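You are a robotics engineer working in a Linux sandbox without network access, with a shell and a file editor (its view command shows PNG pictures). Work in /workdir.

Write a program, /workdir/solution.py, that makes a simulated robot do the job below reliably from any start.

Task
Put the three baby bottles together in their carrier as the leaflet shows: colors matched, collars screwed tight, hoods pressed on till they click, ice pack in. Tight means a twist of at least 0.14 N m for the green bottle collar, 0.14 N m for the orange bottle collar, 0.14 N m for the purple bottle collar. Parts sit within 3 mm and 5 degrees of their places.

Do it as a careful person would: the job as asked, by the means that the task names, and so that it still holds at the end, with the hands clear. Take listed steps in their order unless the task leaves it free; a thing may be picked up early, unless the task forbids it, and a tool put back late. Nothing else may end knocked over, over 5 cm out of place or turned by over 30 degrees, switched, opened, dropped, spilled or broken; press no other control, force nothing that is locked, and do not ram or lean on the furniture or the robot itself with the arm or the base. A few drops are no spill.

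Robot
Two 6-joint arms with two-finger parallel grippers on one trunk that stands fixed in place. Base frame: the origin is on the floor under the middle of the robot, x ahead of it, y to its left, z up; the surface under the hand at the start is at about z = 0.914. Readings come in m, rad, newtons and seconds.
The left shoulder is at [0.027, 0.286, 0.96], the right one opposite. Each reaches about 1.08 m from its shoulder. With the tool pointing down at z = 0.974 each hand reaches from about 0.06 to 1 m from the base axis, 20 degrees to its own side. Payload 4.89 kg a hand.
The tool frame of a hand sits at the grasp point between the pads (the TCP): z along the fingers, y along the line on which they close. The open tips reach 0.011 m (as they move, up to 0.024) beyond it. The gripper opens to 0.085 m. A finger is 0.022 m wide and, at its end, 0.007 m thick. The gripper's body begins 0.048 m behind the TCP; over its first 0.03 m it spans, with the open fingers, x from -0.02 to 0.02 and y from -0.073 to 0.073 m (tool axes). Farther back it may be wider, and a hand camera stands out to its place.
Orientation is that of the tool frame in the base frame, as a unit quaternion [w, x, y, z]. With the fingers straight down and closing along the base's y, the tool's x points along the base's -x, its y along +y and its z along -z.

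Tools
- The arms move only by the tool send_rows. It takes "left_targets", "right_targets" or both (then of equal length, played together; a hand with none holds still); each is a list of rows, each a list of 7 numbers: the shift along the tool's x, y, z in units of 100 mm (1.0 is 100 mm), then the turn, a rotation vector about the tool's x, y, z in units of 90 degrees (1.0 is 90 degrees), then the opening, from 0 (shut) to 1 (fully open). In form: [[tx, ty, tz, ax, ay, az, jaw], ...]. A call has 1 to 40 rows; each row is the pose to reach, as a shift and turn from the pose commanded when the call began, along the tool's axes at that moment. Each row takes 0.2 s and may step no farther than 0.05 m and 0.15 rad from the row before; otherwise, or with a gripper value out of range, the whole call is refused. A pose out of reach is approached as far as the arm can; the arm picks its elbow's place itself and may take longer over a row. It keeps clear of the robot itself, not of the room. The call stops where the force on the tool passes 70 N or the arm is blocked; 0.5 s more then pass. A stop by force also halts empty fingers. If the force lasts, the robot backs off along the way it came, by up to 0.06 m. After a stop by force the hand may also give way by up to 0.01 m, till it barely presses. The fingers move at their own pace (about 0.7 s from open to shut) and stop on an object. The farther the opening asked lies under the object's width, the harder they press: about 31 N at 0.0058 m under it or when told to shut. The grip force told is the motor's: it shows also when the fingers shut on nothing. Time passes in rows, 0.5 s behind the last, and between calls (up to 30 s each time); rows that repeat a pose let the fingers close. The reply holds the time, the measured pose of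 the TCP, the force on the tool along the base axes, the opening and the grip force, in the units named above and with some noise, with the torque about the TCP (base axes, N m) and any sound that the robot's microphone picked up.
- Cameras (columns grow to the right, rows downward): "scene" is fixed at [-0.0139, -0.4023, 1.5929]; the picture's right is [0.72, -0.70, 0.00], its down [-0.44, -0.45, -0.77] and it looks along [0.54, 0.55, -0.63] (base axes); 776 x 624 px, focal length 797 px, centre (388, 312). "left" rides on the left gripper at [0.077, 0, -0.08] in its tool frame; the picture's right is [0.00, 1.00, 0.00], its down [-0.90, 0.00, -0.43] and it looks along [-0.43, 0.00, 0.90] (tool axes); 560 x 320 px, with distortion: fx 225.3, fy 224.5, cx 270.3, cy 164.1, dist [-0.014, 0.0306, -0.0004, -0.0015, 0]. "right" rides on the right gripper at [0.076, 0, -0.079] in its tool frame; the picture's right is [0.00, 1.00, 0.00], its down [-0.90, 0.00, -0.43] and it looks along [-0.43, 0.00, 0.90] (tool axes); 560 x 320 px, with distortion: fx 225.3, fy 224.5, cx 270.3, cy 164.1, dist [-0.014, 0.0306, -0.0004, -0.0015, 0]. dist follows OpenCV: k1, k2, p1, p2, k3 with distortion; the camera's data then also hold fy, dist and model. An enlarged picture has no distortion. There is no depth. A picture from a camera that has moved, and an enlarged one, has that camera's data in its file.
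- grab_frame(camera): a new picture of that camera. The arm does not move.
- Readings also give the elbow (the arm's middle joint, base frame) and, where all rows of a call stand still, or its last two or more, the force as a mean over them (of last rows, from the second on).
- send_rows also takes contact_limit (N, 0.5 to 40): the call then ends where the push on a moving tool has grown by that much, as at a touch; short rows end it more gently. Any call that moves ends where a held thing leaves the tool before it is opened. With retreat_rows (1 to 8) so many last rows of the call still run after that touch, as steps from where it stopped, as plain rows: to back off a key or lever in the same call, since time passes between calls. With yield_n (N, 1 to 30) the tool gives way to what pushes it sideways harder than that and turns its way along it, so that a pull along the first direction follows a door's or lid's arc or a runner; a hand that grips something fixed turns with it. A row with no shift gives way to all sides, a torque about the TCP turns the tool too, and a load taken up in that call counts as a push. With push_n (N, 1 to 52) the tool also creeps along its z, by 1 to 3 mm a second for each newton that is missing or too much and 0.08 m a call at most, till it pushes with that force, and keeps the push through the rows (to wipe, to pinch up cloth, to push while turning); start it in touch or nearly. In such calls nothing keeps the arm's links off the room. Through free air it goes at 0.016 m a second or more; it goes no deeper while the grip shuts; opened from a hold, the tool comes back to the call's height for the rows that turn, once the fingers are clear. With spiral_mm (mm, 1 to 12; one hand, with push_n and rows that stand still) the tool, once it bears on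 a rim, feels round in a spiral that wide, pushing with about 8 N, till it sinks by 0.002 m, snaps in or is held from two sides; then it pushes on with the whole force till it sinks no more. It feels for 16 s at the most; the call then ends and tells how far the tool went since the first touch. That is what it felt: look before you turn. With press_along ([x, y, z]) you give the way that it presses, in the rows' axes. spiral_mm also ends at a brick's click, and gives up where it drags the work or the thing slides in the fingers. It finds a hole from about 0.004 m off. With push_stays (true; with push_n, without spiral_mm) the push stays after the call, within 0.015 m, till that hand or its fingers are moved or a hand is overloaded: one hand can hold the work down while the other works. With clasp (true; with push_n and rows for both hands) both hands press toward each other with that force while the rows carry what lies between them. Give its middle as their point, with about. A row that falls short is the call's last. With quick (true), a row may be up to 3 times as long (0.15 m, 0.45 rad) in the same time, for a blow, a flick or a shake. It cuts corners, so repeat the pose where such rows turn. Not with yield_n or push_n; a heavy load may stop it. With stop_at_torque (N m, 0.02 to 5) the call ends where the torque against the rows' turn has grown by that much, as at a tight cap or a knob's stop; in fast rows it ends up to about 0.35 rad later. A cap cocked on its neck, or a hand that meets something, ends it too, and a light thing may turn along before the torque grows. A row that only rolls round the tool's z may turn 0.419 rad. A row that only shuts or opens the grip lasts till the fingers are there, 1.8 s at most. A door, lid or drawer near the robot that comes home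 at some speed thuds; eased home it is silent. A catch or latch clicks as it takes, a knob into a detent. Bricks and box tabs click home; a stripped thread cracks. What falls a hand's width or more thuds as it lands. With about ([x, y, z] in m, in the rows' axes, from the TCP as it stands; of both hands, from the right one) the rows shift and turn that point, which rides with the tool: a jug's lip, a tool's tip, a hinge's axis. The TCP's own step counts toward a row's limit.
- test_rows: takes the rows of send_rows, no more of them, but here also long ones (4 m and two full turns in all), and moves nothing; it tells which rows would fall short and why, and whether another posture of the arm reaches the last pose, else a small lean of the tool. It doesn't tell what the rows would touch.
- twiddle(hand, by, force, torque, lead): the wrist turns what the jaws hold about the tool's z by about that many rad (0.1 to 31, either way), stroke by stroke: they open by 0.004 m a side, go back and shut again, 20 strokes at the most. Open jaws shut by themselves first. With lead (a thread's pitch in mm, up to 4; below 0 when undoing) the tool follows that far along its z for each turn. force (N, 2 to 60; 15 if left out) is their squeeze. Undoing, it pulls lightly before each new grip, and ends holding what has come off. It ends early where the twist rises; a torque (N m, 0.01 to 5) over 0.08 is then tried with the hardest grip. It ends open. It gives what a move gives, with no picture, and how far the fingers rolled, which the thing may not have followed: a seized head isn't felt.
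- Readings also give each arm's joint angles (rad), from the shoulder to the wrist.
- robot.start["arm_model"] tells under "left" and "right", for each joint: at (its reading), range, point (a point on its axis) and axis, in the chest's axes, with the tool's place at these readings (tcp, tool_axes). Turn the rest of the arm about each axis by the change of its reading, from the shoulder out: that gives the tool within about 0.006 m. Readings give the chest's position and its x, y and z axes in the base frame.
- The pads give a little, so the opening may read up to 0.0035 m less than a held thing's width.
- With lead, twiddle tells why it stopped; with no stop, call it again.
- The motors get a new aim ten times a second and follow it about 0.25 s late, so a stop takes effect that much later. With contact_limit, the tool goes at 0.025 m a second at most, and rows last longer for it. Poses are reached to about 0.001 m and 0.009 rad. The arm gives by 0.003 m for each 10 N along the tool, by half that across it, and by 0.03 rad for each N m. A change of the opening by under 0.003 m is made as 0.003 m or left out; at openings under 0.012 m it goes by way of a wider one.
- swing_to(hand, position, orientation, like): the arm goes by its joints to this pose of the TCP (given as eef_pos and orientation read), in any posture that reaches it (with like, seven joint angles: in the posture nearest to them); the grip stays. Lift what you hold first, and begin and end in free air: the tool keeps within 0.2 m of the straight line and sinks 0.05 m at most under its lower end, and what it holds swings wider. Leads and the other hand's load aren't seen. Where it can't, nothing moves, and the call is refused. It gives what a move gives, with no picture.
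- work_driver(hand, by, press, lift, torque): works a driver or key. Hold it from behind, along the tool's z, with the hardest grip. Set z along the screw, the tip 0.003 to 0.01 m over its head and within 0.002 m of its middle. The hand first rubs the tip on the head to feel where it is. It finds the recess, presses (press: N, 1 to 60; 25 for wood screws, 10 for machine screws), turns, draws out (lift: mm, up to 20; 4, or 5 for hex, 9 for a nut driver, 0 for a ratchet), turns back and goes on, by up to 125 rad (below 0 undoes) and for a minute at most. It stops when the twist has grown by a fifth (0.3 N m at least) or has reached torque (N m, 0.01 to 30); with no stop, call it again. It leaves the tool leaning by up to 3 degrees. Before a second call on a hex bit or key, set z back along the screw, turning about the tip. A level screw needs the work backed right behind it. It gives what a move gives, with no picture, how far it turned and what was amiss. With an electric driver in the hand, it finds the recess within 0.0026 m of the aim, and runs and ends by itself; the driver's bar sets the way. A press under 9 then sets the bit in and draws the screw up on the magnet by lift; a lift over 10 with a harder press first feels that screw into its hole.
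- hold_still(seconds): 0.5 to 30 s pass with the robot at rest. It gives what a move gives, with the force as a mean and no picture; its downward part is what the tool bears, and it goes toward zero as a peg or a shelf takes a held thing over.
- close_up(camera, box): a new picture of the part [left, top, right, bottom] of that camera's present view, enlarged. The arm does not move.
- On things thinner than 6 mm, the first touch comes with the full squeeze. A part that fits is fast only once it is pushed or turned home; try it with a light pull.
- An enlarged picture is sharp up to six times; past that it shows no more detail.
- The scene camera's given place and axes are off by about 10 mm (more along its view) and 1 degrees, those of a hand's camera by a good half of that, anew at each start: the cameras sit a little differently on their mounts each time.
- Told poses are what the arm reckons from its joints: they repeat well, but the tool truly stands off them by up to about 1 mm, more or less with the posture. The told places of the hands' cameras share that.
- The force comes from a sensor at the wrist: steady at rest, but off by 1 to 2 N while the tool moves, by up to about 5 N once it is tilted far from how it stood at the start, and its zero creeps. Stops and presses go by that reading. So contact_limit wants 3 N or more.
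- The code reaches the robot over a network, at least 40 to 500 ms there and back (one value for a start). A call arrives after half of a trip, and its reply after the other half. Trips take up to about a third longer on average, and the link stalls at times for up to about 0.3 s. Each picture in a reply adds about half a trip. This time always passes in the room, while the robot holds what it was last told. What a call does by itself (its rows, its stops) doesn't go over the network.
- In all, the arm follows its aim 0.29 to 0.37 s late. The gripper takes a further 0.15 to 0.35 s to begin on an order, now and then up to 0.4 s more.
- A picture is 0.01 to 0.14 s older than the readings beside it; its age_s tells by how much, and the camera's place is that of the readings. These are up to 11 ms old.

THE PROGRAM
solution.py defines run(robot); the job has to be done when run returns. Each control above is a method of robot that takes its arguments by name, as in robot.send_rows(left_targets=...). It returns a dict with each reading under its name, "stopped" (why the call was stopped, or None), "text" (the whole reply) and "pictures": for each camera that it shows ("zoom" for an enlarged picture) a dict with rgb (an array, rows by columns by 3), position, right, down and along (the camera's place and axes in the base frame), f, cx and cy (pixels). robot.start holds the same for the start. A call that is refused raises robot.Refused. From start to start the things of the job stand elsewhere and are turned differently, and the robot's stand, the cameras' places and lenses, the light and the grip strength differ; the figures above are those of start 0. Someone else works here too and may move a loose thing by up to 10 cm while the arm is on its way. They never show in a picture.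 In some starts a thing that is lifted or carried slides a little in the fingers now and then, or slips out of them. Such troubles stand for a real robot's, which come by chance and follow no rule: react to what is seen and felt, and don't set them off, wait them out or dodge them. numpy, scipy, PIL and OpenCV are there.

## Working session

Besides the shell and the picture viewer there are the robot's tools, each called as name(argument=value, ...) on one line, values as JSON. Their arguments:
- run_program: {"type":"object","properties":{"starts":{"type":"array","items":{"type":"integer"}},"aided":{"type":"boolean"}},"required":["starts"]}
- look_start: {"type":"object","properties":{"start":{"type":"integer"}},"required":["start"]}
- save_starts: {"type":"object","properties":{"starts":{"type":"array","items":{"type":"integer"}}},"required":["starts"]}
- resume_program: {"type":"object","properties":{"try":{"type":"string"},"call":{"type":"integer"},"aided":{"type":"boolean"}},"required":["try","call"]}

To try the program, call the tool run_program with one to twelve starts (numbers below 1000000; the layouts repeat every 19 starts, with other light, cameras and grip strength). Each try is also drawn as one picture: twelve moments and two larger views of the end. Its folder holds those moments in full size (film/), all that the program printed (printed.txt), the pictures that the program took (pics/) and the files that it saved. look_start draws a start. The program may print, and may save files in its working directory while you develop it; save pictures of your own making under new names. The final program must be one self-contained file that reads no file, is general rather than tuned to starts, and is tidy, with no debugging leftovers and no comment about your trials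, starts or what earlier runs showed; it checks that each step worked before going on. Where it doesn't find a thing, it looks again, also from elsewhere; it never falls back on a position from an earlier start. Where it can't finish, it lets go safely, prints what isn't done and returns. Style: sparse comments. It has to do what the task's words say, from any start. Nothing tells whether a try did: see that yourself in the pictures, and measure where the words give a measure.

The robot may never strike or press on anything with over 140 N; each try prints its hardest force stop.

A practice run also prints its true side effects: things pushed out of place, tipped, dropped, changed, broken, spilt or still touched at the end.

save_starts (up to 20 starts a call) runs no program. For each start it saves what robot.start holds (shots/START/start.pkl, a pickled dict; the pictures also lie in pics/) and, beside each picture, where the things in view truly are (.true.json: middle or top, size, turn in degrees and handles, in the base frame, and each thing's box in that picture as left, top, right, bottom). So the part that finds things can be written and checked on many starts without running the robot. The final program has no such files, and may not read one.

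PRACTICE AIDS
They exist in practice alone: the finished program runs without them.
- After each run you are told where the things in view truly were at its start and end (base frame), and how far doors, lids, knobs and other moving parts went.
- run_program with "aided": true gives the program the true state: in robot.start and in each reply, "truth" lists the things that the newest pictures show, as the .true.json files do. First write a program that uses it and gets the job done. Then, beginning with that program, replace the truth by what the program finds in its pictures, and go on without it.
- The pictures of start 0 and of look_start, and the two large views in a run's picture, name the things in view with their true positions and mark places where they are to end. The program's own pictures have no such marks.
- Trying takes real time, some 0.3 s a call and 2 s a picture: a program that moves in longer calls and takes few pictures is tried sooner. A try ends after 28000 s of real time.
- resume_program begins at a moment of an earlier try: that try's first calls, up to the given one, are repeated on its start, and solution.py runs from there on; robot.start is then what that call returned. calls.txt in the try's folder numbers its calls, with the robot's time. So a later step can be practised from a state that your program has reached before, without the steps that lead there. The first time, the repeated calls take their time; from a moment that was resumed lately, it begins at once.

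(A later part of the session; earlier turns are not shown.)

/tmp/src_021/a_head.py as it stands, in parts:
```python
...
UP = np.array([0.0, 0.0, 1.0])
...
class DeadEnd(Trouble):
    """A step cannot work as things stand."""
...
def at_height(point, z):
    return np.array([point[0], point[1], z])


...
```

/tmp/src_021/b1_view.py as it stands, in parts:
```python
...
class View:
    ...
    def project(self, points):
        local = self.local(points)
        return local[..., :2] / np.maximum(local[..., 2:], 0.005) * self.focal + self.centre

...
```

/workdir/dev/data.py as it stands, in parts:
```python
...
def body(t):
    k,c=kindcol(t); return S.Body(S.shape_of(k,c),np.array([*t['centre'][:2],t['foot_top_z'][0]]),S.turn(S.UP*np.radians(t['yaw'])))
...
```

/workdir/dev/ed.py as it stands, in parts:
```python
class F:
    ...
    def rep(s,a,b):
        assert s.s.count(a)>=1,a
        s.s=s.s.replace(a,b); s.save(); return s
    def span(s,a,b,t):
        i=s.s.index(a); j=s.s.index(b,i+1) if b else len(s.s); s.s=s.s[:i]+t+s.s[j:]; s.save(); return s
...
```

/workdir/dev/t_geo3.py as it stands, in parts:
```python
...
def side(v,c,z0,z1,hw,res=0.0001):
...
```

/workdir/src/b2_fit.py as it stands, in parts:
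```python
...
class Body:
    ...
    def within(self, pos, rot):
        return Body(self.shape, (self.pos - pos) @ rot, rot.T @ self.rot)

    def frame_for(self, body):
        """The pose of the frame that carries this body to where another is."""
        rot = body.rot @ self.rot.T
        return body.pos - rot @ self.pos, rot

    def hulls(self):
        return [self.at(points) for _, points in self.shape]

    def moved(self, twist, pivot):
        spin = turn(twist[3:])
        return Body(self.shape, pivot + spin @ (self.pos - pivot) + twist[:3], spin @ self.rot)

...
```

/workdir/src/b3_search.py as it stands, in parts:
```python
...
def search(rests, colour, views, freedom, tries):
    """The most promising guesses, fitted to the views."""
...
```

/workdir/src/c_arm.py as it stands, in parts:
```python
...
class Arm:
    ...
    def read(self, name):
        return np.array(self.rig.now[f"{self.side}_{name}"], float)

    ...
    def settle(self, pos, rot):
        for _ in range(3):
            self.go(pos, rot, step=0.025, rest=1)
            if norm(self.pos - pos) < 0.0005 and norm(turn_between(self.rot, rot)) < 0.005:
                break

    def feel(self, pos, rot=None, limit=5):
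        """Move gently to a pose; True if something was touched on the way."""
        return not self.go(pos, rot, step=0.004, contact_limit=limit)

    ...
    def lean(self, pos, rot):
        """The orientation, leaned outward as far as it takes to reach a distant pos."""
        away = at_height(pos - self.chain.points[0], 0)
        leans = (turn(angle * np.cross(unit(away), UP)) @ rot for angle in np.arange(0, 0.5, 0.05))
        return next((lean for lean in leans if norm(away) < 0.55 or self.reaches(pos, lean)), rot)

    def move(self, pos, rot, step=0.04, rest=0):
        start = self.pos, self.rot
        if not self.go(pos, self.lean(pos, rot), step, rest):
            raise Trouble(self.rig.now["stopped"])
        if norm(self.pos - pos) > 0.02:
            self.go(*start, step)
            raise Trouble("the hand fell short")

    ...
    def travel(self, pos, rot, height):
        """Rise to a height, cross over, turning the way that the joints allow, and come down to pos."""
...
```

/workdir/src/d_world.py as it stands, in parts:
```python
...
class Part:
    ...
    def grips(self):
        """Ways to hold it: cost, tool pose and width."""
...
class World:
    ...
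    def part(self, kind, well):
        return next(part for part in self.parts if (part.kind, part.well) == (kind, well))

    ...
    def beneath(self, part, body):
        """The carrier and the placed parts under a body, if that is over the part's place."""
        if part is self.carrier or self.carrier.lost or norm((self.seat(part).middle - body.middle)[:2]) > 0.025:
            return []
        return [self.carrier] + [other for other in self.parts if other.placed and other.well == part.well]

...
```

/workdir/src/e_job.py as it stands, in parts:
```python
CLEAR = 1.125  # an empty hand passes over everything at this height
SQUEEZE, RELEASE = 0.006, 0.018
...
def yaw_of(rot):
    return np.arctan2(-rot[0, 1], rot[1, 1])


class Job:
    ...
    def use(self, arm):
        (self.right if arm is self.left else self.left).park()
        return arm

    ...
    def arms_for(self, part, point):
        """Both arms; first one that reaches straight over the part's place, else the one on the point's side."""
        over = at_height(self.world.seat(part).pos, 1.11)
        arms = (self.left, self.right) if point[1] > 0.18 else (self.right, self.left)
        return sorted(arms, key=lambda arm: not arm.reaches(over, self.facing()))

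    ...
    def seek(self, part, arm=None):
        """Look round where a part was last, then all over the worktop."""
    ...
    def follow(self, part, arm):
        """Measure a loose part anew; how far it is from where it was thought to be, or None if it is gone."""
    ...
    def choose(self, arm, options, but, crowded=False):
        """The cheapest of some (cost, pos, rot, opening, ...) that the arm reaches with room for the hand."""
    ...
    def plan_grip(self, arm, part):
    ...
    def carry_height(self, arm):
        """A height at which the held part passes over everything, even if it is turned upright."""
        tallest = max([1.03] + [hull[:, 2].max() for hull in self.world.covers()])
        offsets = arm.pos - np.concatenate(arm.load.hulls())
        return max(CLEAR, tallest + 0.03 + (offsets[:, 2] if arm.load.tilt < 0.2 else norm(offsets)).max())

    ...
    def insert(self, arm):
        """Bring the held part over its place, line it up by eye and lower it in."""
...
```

View /tmp/a.png

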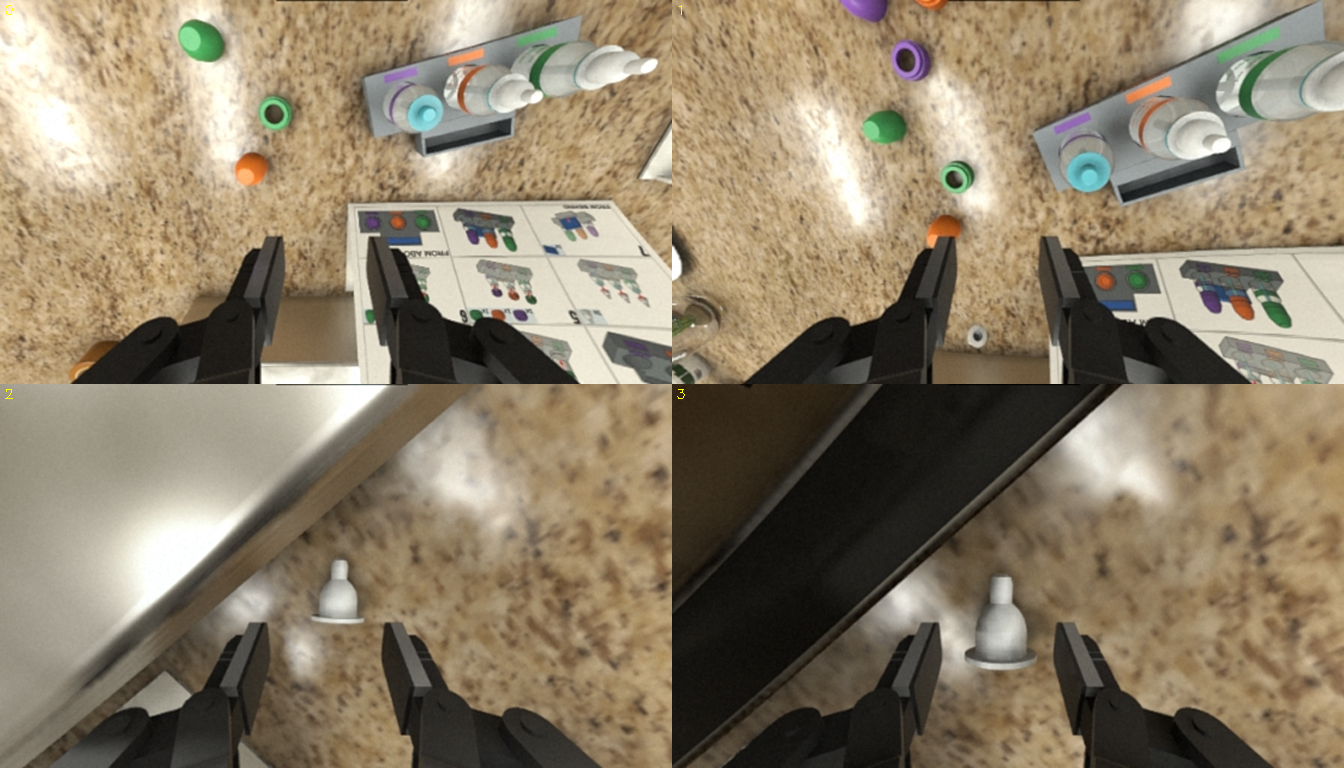

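```bash
cd /workdir && cat dev/odd.py | head -40; python dev/odd.py 022 12 2>&1 | cut -c1-200 | head -70; grep -h " test " runs/022_*/trace.txt | cut -c13-120 | sed 's/[0-9.]\+/N/g' | sort | uniq -c | sort -rn | head
```

```text
import sys,re,glob
for d in sorted(glob.glob(f'/workdir/runs/{sys.argv[1]}*')):
    print('==',d.split('/')[-1]); last=None; k=0; name=''; T=[]
    for l in open(d+'/trace.txt'):
        l=re.sub(r' +',' ',l.strip()).replace('true tilt','tt').replace('measure_hold','mh').replace('; the commanded pose is now the measured one','')
        w=l.split(); odd=True
        if len(w)<3: continue
        e=re.search(r'err \[([^\]]*)\]',l); e=[float(x) for x in e.group(1).split()] if e else [0,0,0]
        big=max(map(abs,e[:2]))>3.5 or abs(e[2])>4
        if w[2]=='follow': odd=big or 'None' in l or float(w[w.index('shift')+1])>3.5
        elif w[2]=='mh': odd=big or abs(float(w[w.index('pitch')+1]))>3
        elif w[2]=='lower': odd=abs(float(w[4]))>3
        elif w[2]=='take': name=' '.join(w[3:5]); odd='lean 0' not in l
        elif w[2]=='confirm': odd=big
        elif w[2]=='follow_carrier': odd=w[3]=='False' or float(w[4])<.43
        elif w[2]=='tighten': T.append(l[l.index('['):].replace(' ','').replace('0.','.')); odd=False
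        elif w[2] in('roll','run_down','hold_bottle','press','survey') or 'heard: snap' in l: odd=False
        if odd:
            k+=1
            if k<=int(sys.argv[2]): print(' ',(l+(' <'+name if w[2] in('mh','lower') else ''))[:170])
    print('  tq',*T)
== 022_start74
  101.8 #78 ! send_rows rows<go<move stopped in row 4 (left hand): the held thing left the tool ['heard: thud']
  124.1 #95 identify orange bottle True [637.7 243.5 940.1] tilt 90 score 0.74 err [-0.3 0.5 0.1] tt 90
  142.0 #110 follow orange bottle shift 2.9 0.52 err [-3.8 4.1 0.1] tt 90
  144.4 #111 take orange bottle left gap 0.0513 29.7 yaw 2.32 lean 10
  145.9 #112 ! send_rows rows<go<move stopped in row 5 (left hand): the held thing left the tool []
  174.2 #132 identify orange bottle True [631.1 250.2 940.1] tilt 90 score 0.75 err [-0.9 1.2 0.1] tt 90
  192.6 #147 follow orange bottle shift 3.2 0.47 err [-3.8 5.4 0.1] tt 90
  194.7 #148 take orange bottle left gap 0.0504 23.7 yaw 2.27 lean 15
  197.9 #151 mh [-13. 0. 16.2] pitch 75.0 0.37 err [-3.9 4.6 2.3] tt 87 <orange bottle
  197.9 #152 test left hand would fall short: row 1, 2, 3 (row 1: joint 6 at its end (1 is at the shoulder); short by 0.024 m and 1.92 rad; another posture of the arm r
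  210.1 #159 mh [-13.4 -0.8 16.2] pitch 75.0 0.03 err [-0.6 -3. -6.2] tt 3 <orange bottle
  214.4 #161 lower short -5.2 yaw -1.78 F [-0.5 0.9 2.8] <orange bottle
  tq [.03,.03,.03,.02,.59] [.04,.03,.03,.04,.26] [.14,.16,.16,.17,.18,.2,.22]
== 022_start80
  261.1 #191 test right hand would fall short: row 3 (row 3: the arm would meet the other arm; short by 0.076 m and 0.0 rad; no clear posture reaches the last pose from
  261.1 #192 test right hand would fall short: row 3 (row 3: the arm would meet the other arm; short by 0.076 m and 0.0 rad; no clear posture reaches the last pose from
  261.1 #193 test right hand would fall short: row 3 (row 3: the arm would meet the other arm; short by 0.076 m and 0.0 rad; no clear posture reaches the last pose from
  285.4 #208 test right hand would fall short: row 1, 2 (row 1: joint 3 at its end (1 is at the shoulder); short by 0.047 m and 0.157 rad; another posture of the arm re
  383.0 #287 test right hand would fall short: row 1, 2 (row 1: joint 3 at its end (1 is at the shoulder); short by 0.06 m and 0.017 rad; another posture of the arm rea
  842.0 #525 test right hand would fall short: row 1, 2 (row 1: joint 3 at its end (1 is at the shoulder); short by 0.052 m and 0.017 rad; another posture of the arm re
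  931.9 #583 follow purple hood shift None 0.92
  952.5 #598 identify purple hood True [ 407.5 -122.6 937.2] tilt 0 score 0.90
  tq [.12,.15,.15,.16,.19,.21] [.1,.13,.15,.03,.03,.04,.03,.18,.22,.24] [.15,.15,.17,.19,.19,.21,.22]
== 022_start81
  339.0 #208 test right hand would fall short: row 1, 2 (row 1: joint 3 at its end (1 is at the shoulder); short by 0.036 m and 0.035 rad; another posture of the arm re
  460.6 #290 test right hand would fall short: row 1 (row 1: joint 3 at its end (1 is at the shoulder); short by 0.042 m and 0.035 rad; another posture of the arm reach
  988.7 #539 test right hand would fall short: row 1, 2 (row 1: joint 3 at its end (1 is at the shoulder); short by 0.044 m and 0.035 rad; another posture of the arm re
  tq [.18,.19,.2,.22,.22,.23] [.18,.2,.22,.22,.23,.23,.25,.24,.27,.28] [.17,.17,.19,.2,.07,.08,.08,.07,.25,.27]
== 022_start82
  161.3 #97 take purple bottle left gap 0.0517 41.5 yaw -0.00 lean 1
  374.8 #233 test right hand would fall short: row 1 (row 1: joint 3 at its end (1 is at the shoulder); short by 0.018 m and 0.0 rad; another posture of the arm reaches
  411.9 #257 ! send_rows rows<go<move stopped in row 8 (right hand): the held thing left the tool ['heard: thud']
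  439.3 #274 identify purple nipple True [ 906.7 -121.4 924.9] tilt 109 score 0.88 err [ 0.7 0.6 -0.1] tt 108
  439.3 #275 test right hand would fall short: row 1, 2 (row 1: joint 3 at its end (1 is at the shoulder); short by 0.119 m and 0.838 rad; another posture of the arm re
  490.9 #304 identify purple nipple True [ 907.2 -120.9 924.9] tilt 109 score 0.90 err [ 1.2 1.1 -0.1] tt 108
  490.9 #305 test right hand would fall short: row 1, 2 (row 1: joint 3 at its end (1 is at the shoulder); short by 0.071 m and 0.541 rad; another posture of the arm re
  540.8 #332 identify purple nipple True [ 907.1 -120.7 924.9] tilt 109 score 0.90 err [ 1.1 1.3 -0.1] tt 108
  540.8 #333 test right hand would fall short: row 1, 2 (row 1: joint 3 at its end (1 is at the shoulder); short by 0.076 m and 0.576 rad; another posture of the arm re
  590.0 #360 identify purple nipple True [ 907. -120.8 924.9] tilt 109 score 0.90 err [ 1. 1.2 -0.1] tt 108
  590.0 #361 test right hand would fall short: row 1, 2 (row 1: joint 3 at its end (1 is at the shoulder); short by 0.076 m and 0.576 rad; another posture of the arm re
  642.6 #390 identify purple nipple True [ 906.8 -120.7 924.9] tilt 109 score 0.90 err [ 0.8 1.3 -0.1] tt 108
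  tq [.17,.18,.17,.21,.04,.04,.04,.04,.04,.03,.04,.03,.03,.25] [.16,.16,.03,.16,.18,.21]
== 022_start83
  337.6 #231 test right hand would fall short: row 1 (row 1: joint 3 at its end (1 is at the shoulder); short by 0.008 m and 0.0 rad; another posture of the arm reaches
  387.4 #270 test left hand would fall short: row 1, 2, 3 (row 1: the arm would meet the other arm; short by 0.279 m and 0.0 rad; no clear posture reaches the last pose
  427.6 #293 lower short 4.2 yaw 0.00 F [ 0.2 -0.4 0.7] <green collar
  627.1 #389 take purple collar right gap 0.0436 27.5 yaw -0.00 lean 1
  878.4 #516 test left hand would fall short: row 1, 2, 3 (row 1: the arm would meet the other arm; short by 0.084 m and 0.0 rad; no clear posture reaches the last pose
  959.1 #566 test right hand would fall short: row 1 (row 1: joint 3 at its end (1 is at the shoulder); short by 0.008 m and 0.0 rad; another posture of the arm reaches
  tq [.04,.1,.17,.19,.2,.21,.23,.22,.25] [.18,.18,.19,.21,.22,.21,.23,.24] [.14,.15,.06,.06,.05,.06,.06,.24,.23]
== 022_start84
  171.5 #120 take green vent left gap 0.0154 26.7 yaw 0.00 lean 1
  266.0 #189 test right hand would fall short: row 3 (row 3: the arm would meet the other arm; short by 0.075 m and 0.0 rad; no clear posture reaches the last pose from
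  266.0 #190 test right hand would fall short: row 3 (row 3: the arm would meet the other arm; short by 0.075 m and 0.0 rad; no clear posture reaches the last pose from
  266.0 #191 test right hand would fall short: row 3 (row 3: the arm would meet the other arm; short by 0.075 m and 0.0 rad; no clear posture reaches the last pose from
  288.9 #205 test right hand would fall short: row 1 (row 1: joint 3 at its end (1 is at the shoulder); short by 0.006 m and 0.017 rad; another posture of the arm reach
  611.9 #400 take purple collar right gap 0.0435 21.7 yaw -0.52 lean 1
  858.2 #530 test right hand would fall short: row 1 (row 1: joint 3 at its end (1 is at the shoulder); short by 0.009 m and 0.0 rad; another posture of the arm reaches
  1017.2 #633 lower short 6.4 yaw -1.57 F [ 0.3 -0.6 -1.7] <ice pack
  tq [.14,.16,.15,.17,.17,.2,.2,.23] [.14,.17,.17,.18,.2,.2] [.23,.24]
== 022_start85
  299.9 #229 follow orange nipple shift None 0.85 err [ 0.6 98.1 0.3] tt 0
  321.0 #245 identify orange nipple True [ 578.3 -110.1 934.3] tilt 0 score 0.79 err [0.3 0.9 0.3] tt 0
  383.4 #299 test left hand would fall short: row 1, 2, 3 (row 1: the arm would meet the other arm; short by 0.318 m and 0.0 rad; no clear posture reaches the last pose
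  843.2 #544 test left hand would fall short: row 1, 2, 3 (row 1: the arm would meet the other arm; short by 0.09 m and 0.0 rad; no clear posture reaches the last pose
  tq [.14,.15,.16,.18,.2,.08,.2,.22,.23,.24] [.14,.14,.17,.19,.2,.21] [.17,.19,.19,.21,.22,.21,.24]
== 022_start86
  145.1 #110 lower short 25.5 yaw 0.79 F [0.1 0. 0.8] <purple bottle
  146.2 #111 lower short 24.7 yaw 0.79 F [ 0. -1.6 0.3] <purple bottle
     17 test right hand would fall short: row N, N (row N: joint N at its end (N is at the shoulder); short by N
     11 test right hand would fall short: row N (row N: joint N at its end (N is at the shoulder); short by N m 
      6 test right hand would fall short: row N (row N: the arm would meet the other arm; short by N m and N r
      5 test left hand would fall short: row N, N, N (row N: the arm would meet the other arm; short by N m and 
      1 test right hand would fall short: row N, N (row N: joint N at its end (N is at the shoulder); short by N 
      1 test left hand would fall short: row N, N, N (row N: the arm would meet the other arm; short by N m and N
      1 test left hand would fall short: row N, N, N (row N: joint N at its end (N is at the shoulder); short by N
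```

```bash
cd /workdir && cat src/b1_view.py src/b2_fit.py src/b3_search.py
```

```text
# Hue angle, its tolerance and the range of saturation over which a colour takes hold.
HUES = {
    "green": (-140, 28, 0.12, 0.40),
    "orange": (-42, 26, 0.38, 0.62),
    "purple": (59, 36, 0.12, 0.40),
    "teal": (176, 24, 0.12, 0.36),
    "blue": (126, 42, 0.10, 0.28),
}
WORKTOP_CHROMA = np.array([0.14, -0.19])
WORK_AREA = np.array([[0.28, -0.72], [0.9, 0.63]])


def ramp(values, low, high):
    return np.clip((values - low) / (high - low), 0, 1)


def sample(image, pixels):
    """Interpolated values of an image at an array of (column, row) pairs."""
    flat = pixels.reshape(-1, 2).astype(np.float32)
    padded = np.resize(flat, (len(flat) // 1024 + 1, 1024, 2))
    values = cv2.remap(image, padded, None, cv2.INTER_LINEAR)
    return values.reshape(-1, *image.shape[2:])[:len(flat)].reshape(pixels.shape[:-1] + image.shape[2:])


def grid(low, high, step, z):
    x, y = np.meshgrid(np.arange(low[0], high[0], step), np.arange(low[1], high[1], step))
    return np.stack([x, y, np.full_like(x, z)], -1)


def fingertip(gap):
    """How far the fingers reach beyond the TCP."""
    return np.sqrt(0.0575 ** 2 - (gap / 2 - 0.0057) ** 2) - 0.033


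def finger_hulls(gap):
    """Convex pieces of the fingers, their links and the palm, in the tool frame."""
    tip, half = fingertip(gap), gap / 2
    pad = [(half, tip), (half + 0.0075, tip), (half, tip - 0.038), (half + 0.015, tip - 0.038)]
    outer = pad[2:] + [(half + 0.032, tip - 0.048), (0.068, -0.064), (0.068, -0.08), (0.03, -0.08)]
    inner = [(half + 0.002, tip - 0.044), (half + 0.014, tip - 0.044), (0.02, -0.075), (0.005, -0.07)]
    palm = [(0, -0.049), (0.03, -0.049), (0, -0.06), (0.03, -0.06)]
    return [np.array([(x, side * y, z) for y, z in hull for x in (width, -width)])
            for hull, width in ((pad, 0.0115), (outer, 0.014), (inner, 0.02), (palm, 0.029)) for side in (1, -1)]


class View:
    """An undistorted picture of a hand camera with its colour maps."""

    def __init__(self, picture, tool_pos, tool_rot, gap):
        self.focal = np.array([picture["f"], picture.get("fy", picture["f"])])
        self.centre = np.array([picture["cx"], picture["cy"]]) - 0.5
        lens = np.array([[self.focal[0], 0, self.centre[0]], [0, self.focal[1], self.centre[1]], [0, 0, 1]])
        self.size = np.array(picture["rgb"].shape[1::-1])
        maps = cv2.initUndistortRectifyMap(lens, np.array(picture.get("dist", [0.0] * 5)), None, lens,
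                                           tuple(int(n) for n in self.size), cv2.CV_32FC1)
        self.rgb = cv2.remap(picture["rgb"], *maps, cv2.INTER_CUBIC, borderMode=cv2.BORDER_REPLICATE)
        self.covered = np.all([(m > 1) & (m < n - 2) for m, n in zip(maps, self.size)], 0)
        self.told_origin = np.array(picture["position"], float)
        left, _, right = np.linalg.svd(np.array([picture["right"], picture["down"], picture["along"]], float))
        self.told_axes = left @ right
        self.fingers = [tool_pos + hull @ tool_rot.T for hull in finger_hulls(gap)]
        self.covers = []
        self.adjust(np.zeros(6), np.zeros(3))

    def adjust(self, mount, balance):
        self.origin = self.told_origin + mount[:3] @ self.told_axes
        self.axes = turn(mount[3:]) @ self.told_axes
        self.balance = balance
        self.maps = {}
        return self

    def local(self, points):
        return (points - self.origin) @ self.axes.T

    def project(self, points):
        local = self.local(points)
        return local[..., :2] / np.maximum(local[..., 2:], 0.005) * self.focal + self.centre

    def ray(self, pixels):
        flat = (pixels - self.centre) / self.focal
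        return np.concatenate([flat, np.ones_like(flat[..., :1])], -1) @ self.axes

    def hit(self, pixels, z):
        ray = self.ray(pixels)
        return self.origin + ray * (z - self.origin[2]) / np.minimum(ray[..., 2:], -1e-3)

    def map(self, name):
        """How much each pixel is of a colour, or "open": not hidden by the fingers."""
        if name not in self.maps:
            self.maps[name] = self.make_map(name).astype(np.float32)
        return self.maps[name]

    def make_map(self, name):
        if name == "open":
            mask = np.pad(self.covered[2:-2, 2:-2], 2).astype(np.uint8)
            for hull in self.fingers:
                cv2.fillConvexPoly(mask, cv2.convexHull(self.project(hull).astype(np.int32)), 0)
            return cv2.erode(mask, np.ones((3, 3)))
        if name == "smooth":
            return cv2.GaussianBlur(self.rgb.astype(np.float32), (0, 0), 0.7)
        if name == "log":
            return np.log(self.map("smooth") + 8) - self.balance
        red, green, blue = cv2.split(self.map("log"))
        warm, cold = red - green + WORKTOP_CHROMA[0], blue - green + WORKTOP_CHROMA[1]
        strength = np.hypot(warm, cold)
        if name == "pale":
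            return ramp(warm - cold, 0.27, 0.1) * ramp(strength, 0.3, 0.15) * ramp(green, -1.5, -1.2)
        if name == "worktop":
            return (warm - cold > 0.2) * (warm > 0.04) * (warm < 0.32) * (cold < -0.05) * (green > -1.0)
        hue, width, low, high = HUES[name]
        off = np.abs(wrap(np.degrees(np.arctan2(cold, warm)) - hue, 360))
        return ramp(strength, low, high) * ramp(off, width, 0.6 * width)

    def sees(self, points):
        return (self.local(points)[..., 2] > 0.02) & (sample(self.map("open"), self.project(points)) > 0.99)


def texture_matches(views, middle, z, reach):
    """Pairs of pixels that show the same speck of the worktop in two views."""
    plane = grid(middle[:2] - 0.25, middle[:2] + 0.25, 0.001, z)
    half, size = 16, len(plane)
    images, usable = [], []
    for view in views:
        flat = sample(view.map("smooth").mean(2), view.project(plane))
        images.append(cv2.GaussianBlur(flat, (0, 0), 1.0) - cv2.GaussianBlur(flat, (0, 0), 5))
        usable.append(cv2.erode(view.sees(plane).astype(np.uint8), np.ones((2 * half + 5,) * 2)) > 0)
    span = half + reach
    matches = []
    for i, j in combinations(range(len(views)), 2):
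        for row, col in product(range(span, size - span, 26), repeat=2):
            if not (usable[i][row, col] and usable[j][row, col]):
                continue
            patch = images[i][row - half:row + half + 1, col - half:col + half + 1]
            area = images[j][row - span:row + span + 1, col - span:col + span + 1]
            score = cv2.matchTemplate(area, patch, cv2.TM_CCOEFF_NORMED)
            _, best, _, (a, b) = cv2.minMaxLoc(score)
            if best > 0.7 and 0 < min(a, b) and max(a, b) < 2 * reach:
                shift = [a - reach + peak_offset(*score[b, a - 1:a + 2]), b - reach + peak_offset(*score[b - 1:b + 2, a]), 0]
                point = plane[row, col]
                matches.append((i, j, *views[i].project(point), *views[j].project(point + 0.001 * np.array(shift))))
    return np.array(matches).reshape(-1, 6)


def peak_offset(before, peak, after):
    return (after - before) / np.maximum(2 * (2 * peak - before - after), 1e-9)


def calibrate(views, middle):
    """The camera's true seat on its mount and its colour cast, from views of the worktop."""
    def gaps(unknowns, matches):
        ends = np.zeros((2, len(matches), 3))
        for (number, view), end in product(enumerate(views), (0, 1)):
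            rows = matches[:, end] == number
            view.adjust(unknowns[:6], np.zeros(3))
            ends[end, rows] = view.hit(matches[rows, 2 + 2 * end:4 + 2 * end], TABLE + unknowns[6])
        return np.r_[(ends[0] - ends[1])[:, :2].ravel(), 0.5 * unknowns[6]]

    unknowns = np.zeros(7)
    bounds = np.array([0.025] * 3 + [0.06] * 3 + [0.005])
    for reach, scale in ((22, 0.001), (5, 0.0004)):
        matches = texture_matches(views, middle, TABLE + unknowns[6], reach)
        if len(matches) < 40:
            raise Trouble("too little of the worktop was seen to calibrate the camera")
        unknowns = least_squares(gaps, unknowns, args=(matches,), loss="cauchy", f_scale=scale,
                                 x_scale=0.01, bounds=(-bounds, bounds)).x
        gaps(unknowns, matches)
    plane = grid((0.33, -0.3), (0.7, 0.55), 0.01, TABLE)
    shades = np.concatenate([sample(view.map("log"), view.project(plane[view.sees(plane)])) for view in views])
    return unknowns[:6], np.median(shades - shades[:, 1:2], 0) + np.median(shades[:, 1])


def circle(radius, height):
    angles = np.linspace(0, 2 * np.pi, 28, endpoint=False)
    return np.array([(radius * np.cos(angle), radius * np.sin(angle), height) for angle in angles])


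def lathe(colour, *profile):
    """A convex round piece from (radius, height) pairs in mm."""
    return colour, np.concatenate([circle(*pair) for pair in profile]) / 1000


def block(colour, x, y, z):
    return colour, np.array(list(product(x, y, z))) / 1000


def shape_of(kind, colour):
    if kind == "bottle":
        return [lathe("pale", (26, 0), (26, 64.2)), lathe(colour, (26.1, 64.2), (26.1, 80.3)),
                lathe("pale", (26, 80.3), (26, 83), (18, 97)), lathe("pale", (18, 97), (18, 110.5))]
    if kind == "vent":
        return [lathe(colour, (3.7, 0), (3.7, 64)), lathe(colour, (3.7, 64), (15, 86)),
                lathe(colour, (17.5, 86), (17.5, 88.3)), lathe(colour, (7.6, 88.3), (7, 99.3))]
    if kind == "nipple":
        return [lathe(colour, (17.5, 0), (17.5, 3)), lathe(colour, (12.8, 3), (12.8, 15), (9.5, 22.6), (5.3, 28.5)),
                lathe(colour, (5.3, 28.5), (5.3, 38), (3.3, 40.6))]
    if kind == "collar":
        return [lathe(colour, (22.5, 0), (22.5, 15.5)), lathe(colour, (19.7, 15.5), (19.7, 20.5))]
    if kind == "hood":
        return [lathe(colour, (22.4, 0), (22, 24.4), (15.1, 41.7), (11.8, 46.3))]
    if kind == "ice pack":
        return [block(colour, (-53, 53), (-9.6, 9.6), (0, 75))]
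    labels = [block(name, (x - 20, x + 20), (-56.2, -47), [36.5]) for name, x in zip(COLOURS, (-78, 0, 78))]
    return labels + [block("pale", (-122, 122), (-60, 18), (0, 36.4)), block("pale", (-60.5, 60.5), (18, 62), (0, 36.3))]


class Polygon:
    """The outline of a convex piece in a view."""

    def __init__(self, view, points):
        pixels = view.project(points)
        order = cv2.convexHull(pixels.astype(np.float32), returnPoints=False)[:, 0]
        order = np.r_[order, order[0]]
        self.points, self.pixels = points[order], pixels[order]
        sides = np.diff(self.pixels, axis=0)
        self.along = np.r_[0, np.cumsum(norm(sides))]
        self.normals = unit(sides[:, ::-1] * [1, -1])
        self.offsets = np.sum(self.normals * self.pixels[:-1], 1)

    def distance(self, pixels):
        return (pixels @ self.normals.T - self.offsets).max(-1)

    def samples(self):
        count = int(np.clip(self.along[-1] / 3, 8, 120))
        along = (np.arange(count) + 0.5) / count * self.along[-1]
        points = np.stack([np.interp(along, self.along, column) for column in self.points.T], 1)
        return points, self.normals[np.searchsorted(self.along, along) - 1]


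@dataclass
class Body:
    """A shape of convex coloured pieces at a pose."""
    shape: list
    pos: np.ndarray
    rot: np.ndarray
    score: float = 0.0

    def at(self, point):
        return self.pos + point @ self.rot.T

    @property
    def middle(self):
        return self.at(UP * max(points[:, 2].max() for _, points in self.shape) / 2)

    @property
    def tilt(self):
        return np.arccos(np.clip(self.rot[2, 2], -1, 1))

    def carried(self, pos, rot):
        """This body, given in a frame, with that frame at a pose."""
        return Body(self.shape, pos + rot @ self.pos, rot @ self.rot)

    def within(self, pos, rot):
        return Body(self.shape, (self.pos - pos) @ rot, rot.T @ self.rot)

    def frame_for(self, body):
        """The pose of the frame that carries this body to where another is."""
        rot = body.rot @ self.rot.T
        return body.pos - rot @ self.pos, rot

    def hulls(self):
        return [self.at(points) for _, points in self.shape]

    def moved(self, twist, pivot):
        spin = turn(twist[3:])
        return Body(self.shape, pivot + spin @ (self.pos - pivot) + twist[:3], spin @ self.rot)

    def flipped(self):
        return self.moved(np.r_[0, 0, 0, np.pi * self.rot[:, 0]], self.middle)

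    def polygons(self, view):
        """Colours and outlines of the pieces from back to front."""
        eye = (view.origin - self.pos) @ self.rot[:, 2]
        pieces = sorted(self.shape, key=lambda piece: -abs(piece[1][:, 2].mean() - eye))
        return [(colour, Polygon(view, self.at(points))) for colour, points in pieces]

    def edges(self, view, covers=()):
        """For each colour, points on its visible border and their outward normals."""
        local = view.local(np.concatenate(self.hulls()))
        if local[:, 2].min() < 0.02:
            return {}
        polygons = self.polygons(view)
        colours = np.array([""] + [colour for colour, _ in polygons])
        found = [polygon.samples() for _, polygon in polygons]
        owner = np.repeat(np.arange(len(found)), [len(points) for points, _ in found])
        points, normals = (np.concatenate(column) for column in zip(*found))
        pixels = view.project(points)
        keep = view.sees(points)
        beyond = np.zeros(len(points), int)
        for number, (_, polygon) in enumerate(polygons):
            keep &= (owner >= number) | (polygon.distance(pixels) > 0.7)
            beyond[(owner != number) & (polygon.distance(pixels + 1.5 * normals) < 0)] = number + 1
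        for cover in [*covers, *view.covers]:
            keep &= Polygon(view, cover).distance(pixels) > 2
        inner, outer = colours[owner + 1], colours[beyond]
        flip = (inner == "pale") & (outer != "")
        keep &= inner != outer
        normals[flip] *= -1
        named = np.where(flip, outer, inner)
        return {colour: (points[keep & (named == colour)], normals[keep & (named == colour)]) for colour in np.unique(named[keep])}


def find_edges(view, colour, pixels, normals, reach):
    """Along each normal: how far away the colour's border lies, and how distinct it is."""
    steps = np.arange(-reach - 3, reach + 3.1, 0.5)
    lines = pixels[:, None] + normals[:, None] * steps[:, None]
    member = cv2.blur(sample(view.map(colour), lines), (3, 1))
    shade = sample(view.map("smooth"), lines)
    contrast = np.maximum(member[:, 2:-10] - member[:, 10:-2], 0) * sample(view.map("open"), lines[:, 6:-6])
    slope = norm(shade[:, 7:-5] - shade[:, 5:-7])
    best = np.argmax((contrast * np.sqrt(slope) * (1 - 0.4 * (steps[6:-6] / reach) ** 2))[:, 1:-1], 1) + 1
    rows = np.arange(len(pixels))
    fine = np.clip(peak_offset(*(slope[rows, best + i] for i in (-1, 0, 1))), -1, 1)
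    return steps[6 + best] + 0.5 * fine, contrast[rows, best]


def fit(body, views, freedom, pivot=None, reaches=(10, 6, 4, 2.5, 2), covers=()):
    """Move a body, along the twists given as rows of freedom, till its borders lie on those seen."""
    pivot = body.pos if pivot is None else pivot
    total = np.zeros(len(freedom))
    moved = body
    for reach in reaches:
        parts = []
        for view in views:
            for colour, (points, normals) in moved.edges(view, covers).items():
                offsets, contrast = find_edges(view, colour, view.project(points), normals, reach)
                local, scaled = view.local(points), normals * view.focal
                pull = np.c_[scaled, -np.sum(scaled * local[:, :2], 1) / local[:, 2]] / local[:, 2:] @ view.axes
                slopes = np.c_[pull, np.cross(points - pivot, pull)] @ freedom.T
                parts.append((slopes, offsets, contrast ** 2 * (0.4 if colour == "pale" else 1)))
        if not parts:
            break
        slopes, offsets, trust = (np.concatenate(column) for column in zip(*parts))
        step = np.zeros(len(freedom))
        for _ in range(4):
            weighted = slopes.T * trust / (1 + ((offsets - slopes @ step) / (0.3 * reach)) ** 2)
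            step = np.linalg.solve(weighted @ slopes + np.eye(len(step)), weighted @ offsets - total)
        total += step
        moved = body.moved(total @ freedom, pivot)
    moved.score = rate(moved, views, covers)
    return moved


def support(body, view, covers=(), slack=1.5):
    """For each colour, rows of a pixel on a body's border and how well the view confirms it."""
    for colour, (points, normals) in body.edges(view, covers).items():
        pixels = view.project(points)
        offsets, contrast = find_edges(view, colour, pixels, normals, 2 * slack)
        yield colour, np.c_[pixels, ramp(contrast, 0.15, 0.5) * np.exp(-(offsets / slack) ** 2)]


def rate(body, views, covers=(), slack=1.5):
    """The share of a body's visible borders that the views confirm; each colour counts alike."""
    shares = {}
    for view in views:
        for colour, rows in support(body, view, covers, slack):
            shares.setdefault(colour, []).extend(rows[:, 2])
    shares = [sum(share) / (len(share) + 5) for share in shares.values() if len(share) >= 8]
    return float(np.mean(shares)) if shares else 0.0


def advantage(body, rival, view):
    """How much better a view confirms a body than its rival, where their borders differ."""
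    ours, theirs = (np.vstack([np.zeros((0, 3))] + [rows for _, rows in support(one, view)]) for one in (body, rival))
    apart = norm(ours[:, None, :2] - theirs[:, :2]) > 2.7
    ours, theirs = ours[apart.all(1), 2], theirs[apart.all(0), 2]
    return ours.sum() / (len(ours) + 3) - theirs.sum() / (len(theirs) + 3)


def loose(shift, tilt, spin=0.0):
    return np.diag([shift] * 3 + [tilt] * 2 + [spin])


def sliding(shift, spin=0.0):
    """The freedom of a thing on the worktop."""
    return np.diag([shift, shift, 0, 0, 0, spin])[[0, 1, 5]]


def blobs(view, colour):
    """Middle and diagonal, in pixels, of each patch of a colour."""
    mask = (view.map(colour) * view.map("open") > 0.5).astype(np.uint8)
    stats = cv2.connectedComponentsWithStats(mask)[2][1:]
    return [(np.array([x + (w - 1) / 2, y + (h - 1) / 2]), np.hypot(w, h)) for x, y, w, h, area in stats if area >= 12]


def guesses(rests, colour, views):
    """Bodies, in each way of resting, that would explain a patch of colour in some view."""
    for view in views:
        for (middle, size), rest in product(blobs(view, colour), rests):
            core = np.mean([rest.at(points.mean(0)) for name, points in rest.shape if name == colour], 0)
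            aim = view.hit(middle, core[2])
            if np.any(aim[:2] < WORK_AREA[0]) or np.any(aim[:2] > WORK_AREA[1]):
                continue
            body = Body(rest.shape, rest.pos + aim - core, rest.rot)
            border = body.edges(view).get(colour)
            if border is None:
                continue
            pixels = view.project(border[0])
            if 0.6 < size / max(norm(np.ptp(pixels, axis=0)), 1) < 1.35:
                body.pos = body.pos + aim - view.hit((pixels.min(0) + pixels.max(0)) / 2, core[2])
                body.score = rate(body, [view], slack=3)
                yield body


def worktop_share(body, views):
    """How much bare worktop shows where a body's coloured pieces would hide it."""
    shares = []
    for view in views:
        for colour, (points, normals) in body.edges(view).items():
            if colour != "pale" or len({name for name, _ in body.shape}) == 1:
                shares.append(sample(view.map("worktop"), view.project(points) - 1.5 * normals))
    return np.concatenate(shares).mean() if shares else 1.0


def contrast(view, first, second):
    """How much a view differs between pairs of points."""
    first, second = (sample(view.map("log"), view.project(points)) for points in (first, second))
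    return np.abs(first - second).mean()


def lettering(pack, view):
    """How plainly the ice pack's name shows near its top."""
    face = np.sign((view.origin - pack.middle) @ pack.rot[:, 1])
    points = grid((-0.03, 0.048), (0.03, 0.06), 0.002, 0.0096 * face)[..., [0, 2, 1]]
    return contrast(view, pack.at(points), pack.at(points + [0.003, 0, 0]))


def hole(collar, view):
    """How plainly the rim of a collar's hole shows."""
    return contrast(view, *(collar.at(circle(radius, 0.0205)) for radius in (0.0108, 0.0132)))


def right_way_up(body, views, mark, handicap):
    """A body or its flipped twin, whichever shows a mark near its top more plainly."""
    views = [view for view in views if view.sees(np.concatenate(body.hulls())).mean() > 0.8]
    upper, lower = sorted((body, body.flipped()), key=lambda twin: twin.tilt)
    lead = sum(mark(upper, view) - mark(lower, view) - handicap for view in views)
    return lower if lead < 0 else upper


def examine(guess, views, freedom):
    """A guess fitted to the views that show it, of which it takes two; glare may spoil some of them."""
    witnesses = [view for view in views if np.mean(view.sees(np.concatenate(guess.hulls()))) > 0.5]
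    if len(witnesses) < 2:
        return Body(guess.shape, guess.pos, guess.rot)
    body = fit(guess, witnesses, freedom, guess.middle, reaches=(7, 4, 2.5))
    witnesses.sort(key=lambda view: worktop_share(body, [view]) - rate(body, [view]))
    best = witnesses[:max(2, round(0.65 * len(witnesses)))]
    body.score = rate(body, best) - worktop_share(body, best)
    return body


def search(rests, colour, views, freedom, tries):
    """The most promising guesses, fitted to the views."""
    tried = []
    for guess in sorted(guesses(rests, colour, views), key=lambda body: -body.score):
        if guess.score < 0.2 or len(tried) == tries:
            break
        if not any(norm(guess.pos - other.pos) < 0.008 and np.allclose(guess.rot, other.rot) for other in tried):
            tried.append(guess)
    return [examine(guess, views, freedom(guess)) for guess in tried]


def resting(shape, rotations, floor=TABLE):
    """A shape standing on a floor in each of the rotations."""
    bodies = [Body(shape, np.zeros(3), rot) for rot in rotations]
    for body in bodies:
        body.pos = (floor - np.concatenate(body.hulls())[:, 2].min()) * UP
    return bodies


def headings(count, span=2 * np.pi):
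    return [turn(UP * span * i / count) for i in range(count)]
```

```bash
cd /workdir && grep -l -i "crack" runs/*/trace.txt runs/*/printed.txt 2>/dev/null | head; grep -h "tighten" runs/02[0-2]_*/trace.txt | grep -v TROUBLE | python -c "
import sys,re,numpy as np
M=[]
for l in sys.stdin:
    m=re.search(r'\[(.*)\]',l)
    if m and m.group(1):
        v=[float(x) for x in m.group(1).split(',')]; M.append(max(v))
        if max(v)>.33: print(v)
print(len(M),np.percentile(M,[0,10,50,90,100]))
"; grep -B3 -A3 "tighten green" runs/022_start74/trace.txt | cut -c1-150; grep "roll\|run_down" runs/022_start74/trace.txt | cut -c1-150
```

```text
[0.11, 0.13, 0.13, 0.14, 0.05, 0.03, 0.04, 0.03, 0.06, 0.55]
[0.03, 0.03, 0.03, 0.02, 0.59]
84 [0.18  0.2   0.225 0.26  0.59 ]
 870.9 #589 roll stroke 1.0449 -0.02 j -0.09 stopped in row 18 (right hand): the torque grew by the amoun
 875.5 #593 run_down purple collar
 903.6 #603 hold_bottle green F [ 1.4 -1.   0.2]
 930.6 #620 tighten green collar [0.03, 0.03, 0.03, 0.02, 0.59]
 942.5 #623 hold_bottle orange F [ 1.2 -0.6 -0.3]
 967.4 #640 tighten orange collar [0.04, 0.03, 0.03, 0.04, 0.26]
 979.6 #643 hold_bottle purple F [ 1.8 -0.5  0. ]
 632.3 #469 roll stroke 1.0434 0.04 j -2.50 
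 655.5 #477 roll stroke 1.0435 0.04 j -2.50 
 670.0 #483 roll stroke 1.044 -0.01 j 0.02 stopped in row 19 (left hand): the torque grew by the amount
 674.6 #487 run_down green collar
 730.2 #522 roll stroke 1.0432 0.02 j 2.49 
 751.7 #528 roll stroke 1.0433 0.04 j 2.50 
 769.0 #534 roll stroke 1.0448 -0.01 j -0.00 stopped in row 18 (right hand): the torque grew by the amoun
 773.6 #538 run_down orange collar
 830.8 #575 roll stroke 1.0434 0.03 j 2.50 
 853.4 #581 roll stroke 1.0431 0.01 j 2.50 
 870.9 #589 roll stroke 1.0449 -0.02 j -0.09 stopped in row 18 (right hand): the torque grew by the amoun
 875.5 #593 run_down purple collar
```

```bash
cd /workdir && grep -h "tighten" runs/01[6-9]_*/trace.txt runs/02[0-2]_*/trace.txt | grep -v TROUBLE | python -c "
import sys,re,numpy as np
n=0
for l in sys.stdin:
    m=re.search(r'\[(.*)\]',l)
    if m and m.group(1):
        v=[float(x) for x in m.group(1).split(',')]; n+=1
        if sum(x<.085 for x in v)>=2: print(' '.join(f'{x*100:.0f}' for x in v))
print(n)
"
```

```text
5 6 21 20
-1 3 16 19 20 21 21 25
6 4 4 4 35
4 3 3 4 9 10 10 13 14 15 16 17 20 18 21 22
3 4 18 18 20
4 2 4 2 -1 2 1 3 3 2 1 2 1 2 3 13 12 15 15 15 18 18 19 20 22
11 12 14 17 4 5 24
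1 2 2 1 2 2 2 2 1 3 2 2 3 3 2 3 3 3 3 2 2 2 2 3 1 2 2 2 2 3 0 0 1 0 1 1 1 0 2 1 1 0 0 1 1 0 1 1 0 0 1 2 1 1 0 0 1 0 1 0 1 0 1 1 0 0 0 0 -1 1 -1 1 1 0 1 0 0 0 0 1 0 -1 1 0 1 1 0 1 0 1 0 1 0 0 1 1 1 1 0 0 0 1 0 0 1 0 1 0 1 0 1 2 1 1 1 1 2 1 0 0 1 1 0 2 2 1 1 1 1 1 1 2 1 2 0 1 0 1 0 1 0 1 1 0 0 1 1 2 0 1 0 0 0 1 1 0 1 1 1 0 0 1 1 1 1 1 0 1 1 0 0 0 1 1 1 0 1 1 0 1 2 2 2 2 2 2 2 2 2 2 2 1 1 2 1 2 1 1 1 3 1 1 2 1 0 1 1 1 2 1 1 1 2 2 2 1 2 2 2 2 2 4 2 1 2 2 1 1 2 3 0 1 1 2 1 2 0 1 2 1 1 1 2 1 1 2 2 1 1 1 1 1 1 2 1 1 1 1 1 1 1 1 2 0 1 1 1 1 1 2 1 2 0 0 1 1 1 0 1 1 1 1 1 1 1 1 1 1 1 1 1 1 1 1 1 2 2 1 1 1 1 2 1 1 1 1 1 1 1 1 2 2 1 0 1 1 2 0 2 1 3 1 4 3 3 3 3 3 1 2 1 1 2 1 2 1 1 1 1 0 2 1 1 2 2 1 2 2 2 2 2 1 1 0 1 2 1 2 1 2 4 5 4 4 4 5 5 4 3 4 3 3 2 2 2 2 2 2 2 3 2 1 1 2 2 1 2 3 2 2 1 1 3 1 1 1 2 2 2 2 1 2 3 1 1 2 1 2 1 2 3 2 2 3 1 2 1 2 2 2 3 3 1 3 2 2 2 1 1 2 2 2 1 2 1 2 2 2 0 1 2 2 2 1 3 1 2 1 2 2 1 2 2 0 2 0 1 1 1 1 0 0 2 1 1 2 2 1 1 2 1 1 2 1 2 2 1 1 2 1 1 1 1 0 1 1 1 1 2 2 0 0 1 1 2 1 2 1 1 2 1 0 1 2 2 2 1 2 2 2 1 2 1 2 2 0 1 1 1 0 0 1 1 2 1 2 1 1 1 0 1 1 1 1 1 1 1 2 1 1 13 15 16 17 18 18 19 20 22 22
3 1 4 2 3 1 3 2 1 0 1 -2 0 -2 0 1 1 1 1 0 1 -1 0 2 0 2 1 2 1 1 -1 0 5 8 11 10 12 15 14 16 18 17
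15 15 16 18 19 5 5 27
8 3 17 21 22
11 13 13 14 5 3 4 3 6 55
1 0 1 1 1 0 0 0 0 0 1 0 0 4 7 9 11 11 13 14 15 16 17 18
1 0 1 1 1 2 0 0 1 0 1 0 0 -1 0 6 7 9 11 -1 17 19
9 9 6 18 3 26
3 3 17 18 19 19 21 23
5 5 18 20 21 23
10 11 13 15 16 16 3 3 19 3 20 23
19 5 4 -1 0 16 23 26
12 16 17 18 19 5 5 21 23
13 15 16 15 4 5 18 19 22
11 11 14 3 2 2 2 2 14 1 1 2 2 23
3 3 14 17 17 17 19 19 20
1 1 1 2 2 1 2 2 2 1 2 0 0 0 2 2 2 1 1 1 3 3 8 10 11 13 14 15 16 16 18 19
11 14 16 15 18 17 2 2 2 1 5 24
3 3 3 2 59
4 3 3 4 26
10 13 15 3 3 4 3 18 22 24
17 17 19 20 7 8 8 7 25 27
17 18 17 21 4 4 4 4 4 3 4 3 3 25
14 15 6 6 5 6 6 24 23
14 14 15 17 18 20 4 2 22 23
140
```

```bash
cd /workdir && grep -c "held thing left" runs/*/printed.txt | grep -v ":0" | tr '\n' ' '; echo; cat dev/ed.py; sed -n 1,30p build.sh
```

```text
runs/013_start12/printed.txt:1 runs/014_start5/printed.txt:2 runs/017_start38/printed.txt:1 runs/017_start47/printed.txt:1 runs/020_start66/printed.txt:1 runs/021_start71/printed.txt:1 runs/021_start74/printed.txt:4 runs/021_start80/printed.txt:2 runs/022_start74/printed.txt:2 runs/022_start82/printed.txt:1 
class F:
    def __init__(s,name): s.p=name if '/' in name else __import__('glob').glob(f'/workdir/src/{name}*.py')[0]; s.s=open(s.p).read()
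    def rep(s,a,b):
        assert s.s.count(a)>=1,a
        s.s=s.s.replace(a,b); s.save(); return s
    def span(s,a,b,t):
        i=s.s.index(a); j=s.s.index(b,i+1) if b else len(s.s); s.s=s.s[:i]+t+s.s[j:]; s.save(); return s
    def save(s): open(s.p,'w').write(s.s)
#!/bin/sh
cd /workdir; cat src/*.py "$@" > solution.py; python -c "import solution" && rm -rf __pycache__
```

```bash
cd /workdir && cp -r src /tmp/src_022 && python - <<'E'
import sys; sys.path.insert(0,'dev')
from ed import F
F('c_').rep('''    def grip(self, opening):''','''    def descend(self, pos, rot):
        """Come down gently to a pose; False if something is in the way."""
        return not self.feel(pos, self.lean(pos, rot)) or self.pos[2] < pos[2] + 0.002

    def grip(self, opening):''')
e=F('e_')
e.span('    def plan_grip(','    def carry_height(','''    def plan_grip(self, arm, part, barred):
        """The best grip; one is dearer for each time that the hand met something from that side."""
        own, choices = np.concatenate(part.body.hulls()), []
        for cost, pos, rot, width in part.grips():
            cost += 0.4 * abs(yaw_of(rot)) + 4 * sum(rot[:, 0] @ other[:, 0] > 0.5 for other in barred)
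            local = (own - pos) @ rot
            if not np.any((local[:, 2] < -0.046) & (np.abs(local[:, 0]) < 0.03)):
                for extra, opening in ((0, max(part.spec.opening, width + 0.015)), (2.5, width + 0.008)):
                    choices.append((cost + extra, pos, rot, min(opening, 0.085), width))
        return self.choose(arm, choices, [part] + self.world.beneath(part, part.body))

    def take(self, part):
        """Grip a part, looking at it from above and again between the fingers."""
        barred = []
        for attempt in range(7):
            if part.lost:
                self.seek(part)
            plans = ((arm, self.plan_grip(arm, part, barred)) for arm in self.arms_for(part, part.body.pos))
            arm, grip = next((plan for plan in plans if plan[1]), (None, None))
            if arm is None:
                raise DeadEnd(f"there is no room to grip the {part}")
            pos, rot, opening, width = grip
            hold = part.body.within(pos, rot)
            self.use(arm).opening = opening
            arm.travel(at_height(pos, CLEAR), rot, CLEAR)
            if not arm.descend(pos + HOVER, rot):
                barred.append(rot)
                continue
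            shift = self.follow(part, arm)
            part.lost = shift is None
            if part.lost or shift > 0.012:
                continue
            pos, rot = hold.frame_for(part.body)
            arm.settle(pos + HOVER, arm.lean(pos + HOVER, rot))
            if not arm.descend(pos, rot):
                barred.append(rot)
                part.lost = True
                continue
            shift = self.follow(part, arm)
            part.lost = shift is None and attempt < 2  # later on, the grip has to tell
            if part.lost or (shift or 0) > 0.004:
                continue
            arm.grip(width - SQUEEZE)
            part.lost = part.handled = True
            if arm.read("grasp_force") > 3 and abs(arm.gap - width) < 0.0035:
                hold.pos = hold.pos + (part.body.within(arm.pos, arm.rot).middle - hold.middle) * [1, 0, 1]
                arm.part, arm.caught, arm.held = part, hold, hold
                return arm
            arm.grip(opening)
        raise DeadEnd(f"the {part} could not be gripped")

''')
e.rep('SQUEEZE, RELEASE','HOVER = 0.07 * UP\nSQUEEZE, RELEASE')
e.rep('arm.travel(pos + 0.07 * UP, rot, self.carry_height(arm) + 0.04)','arm.travel(pos + HOVER, rot, self.carry_height(arm) + 0.04)')
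e.rep('arm.move(arm.pos + 0.07 * UP, rot, step=0.015, rest=1)','arm.move(arm.pos + HOVER, rot, step=0.015, rest=1)')
e.rep('step = np.interp(max(twists), (0.04, 0.08, 0.15), (0.1, 0.04, 0.02)) if len(twists) > 2 else 0.02','step = 0.04 if len(twists) > 3 and max(twists) < 0.1 else 0.02')
e.rep('view.project(outline)).mean() > 0.04','view.project(outline)).mean() > 0.03')
F('b2').rep('''        return self.moved(np.r_[0, 0, 0, np.pi * self.rot[:, 0]], self.middle)''','''        twin = self.moved(np.r_[0, 0, 0, np.pi * self.rot[:, 0]], self.middle)
        twin.score = self.score
        return twin''')
E
cat src/*.py | awk 'length>120{print length": "$0}' | cut -c1-175; python -m pyflakes --version 2>&1 | head -1
```

```text
125:                 shift = [a - reach + peak_offset(*score[b, a - 1:a + 2]), b - reach + peak_offset(*score[b - 1:b + 2, a]), 0]
121:     return labels + [block("pale", (-122, 122), (-60, 18), (0, 36.4)), block("pale", (-60.5, 60.5), (18, 62), (0, 36.3))]
131:         return {colour: (points[keep & (named == colour)], normals[keep & (named == colour)]) for colour in np.unique(named[keep])}
123:         twists = [np.r_[lift * UP, heading @ [0, 0.15, 0]] for lift, heading in product((0.005, 0.015, 0.03), headings(4))]
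132:             self.rack = Body([block("pale", (-90, 90), (-27, 27), (0, 100))], at_height((first + last) / 2, TABLE), heading).hulls()
122:         hidden = cv2.morphologyEx((np.any(seen, 0) & ~np.any(bare, 0) & ~known).astype(np.uint8), cv2.MORPH_OPEN, disc(3))
124:         return fit(self.world.seat(part), [view], sliding(0.001 if part.kind == "bottle" else 0.002), reaches=(4, 3, 2)).pos
133:             for rest, (rank, spot) in product(resting(part.shape, [heading @ stance for heading in headings(12)]), enumerate(spots)):
131:         lifts = [self.carry_height(arm) - arm.held.frame_for(way.carried(seat.pos, seat.rot))[0][2], spec.entry + 0.01 - spec.seat]
123:                 options.append((min(abs(np.sin(lower[4])), abs(np.sin(upper[4])), 0.6) - 0.3 * abs(skew), low, rot, upper))
python3.13: No module named pyflakes
```

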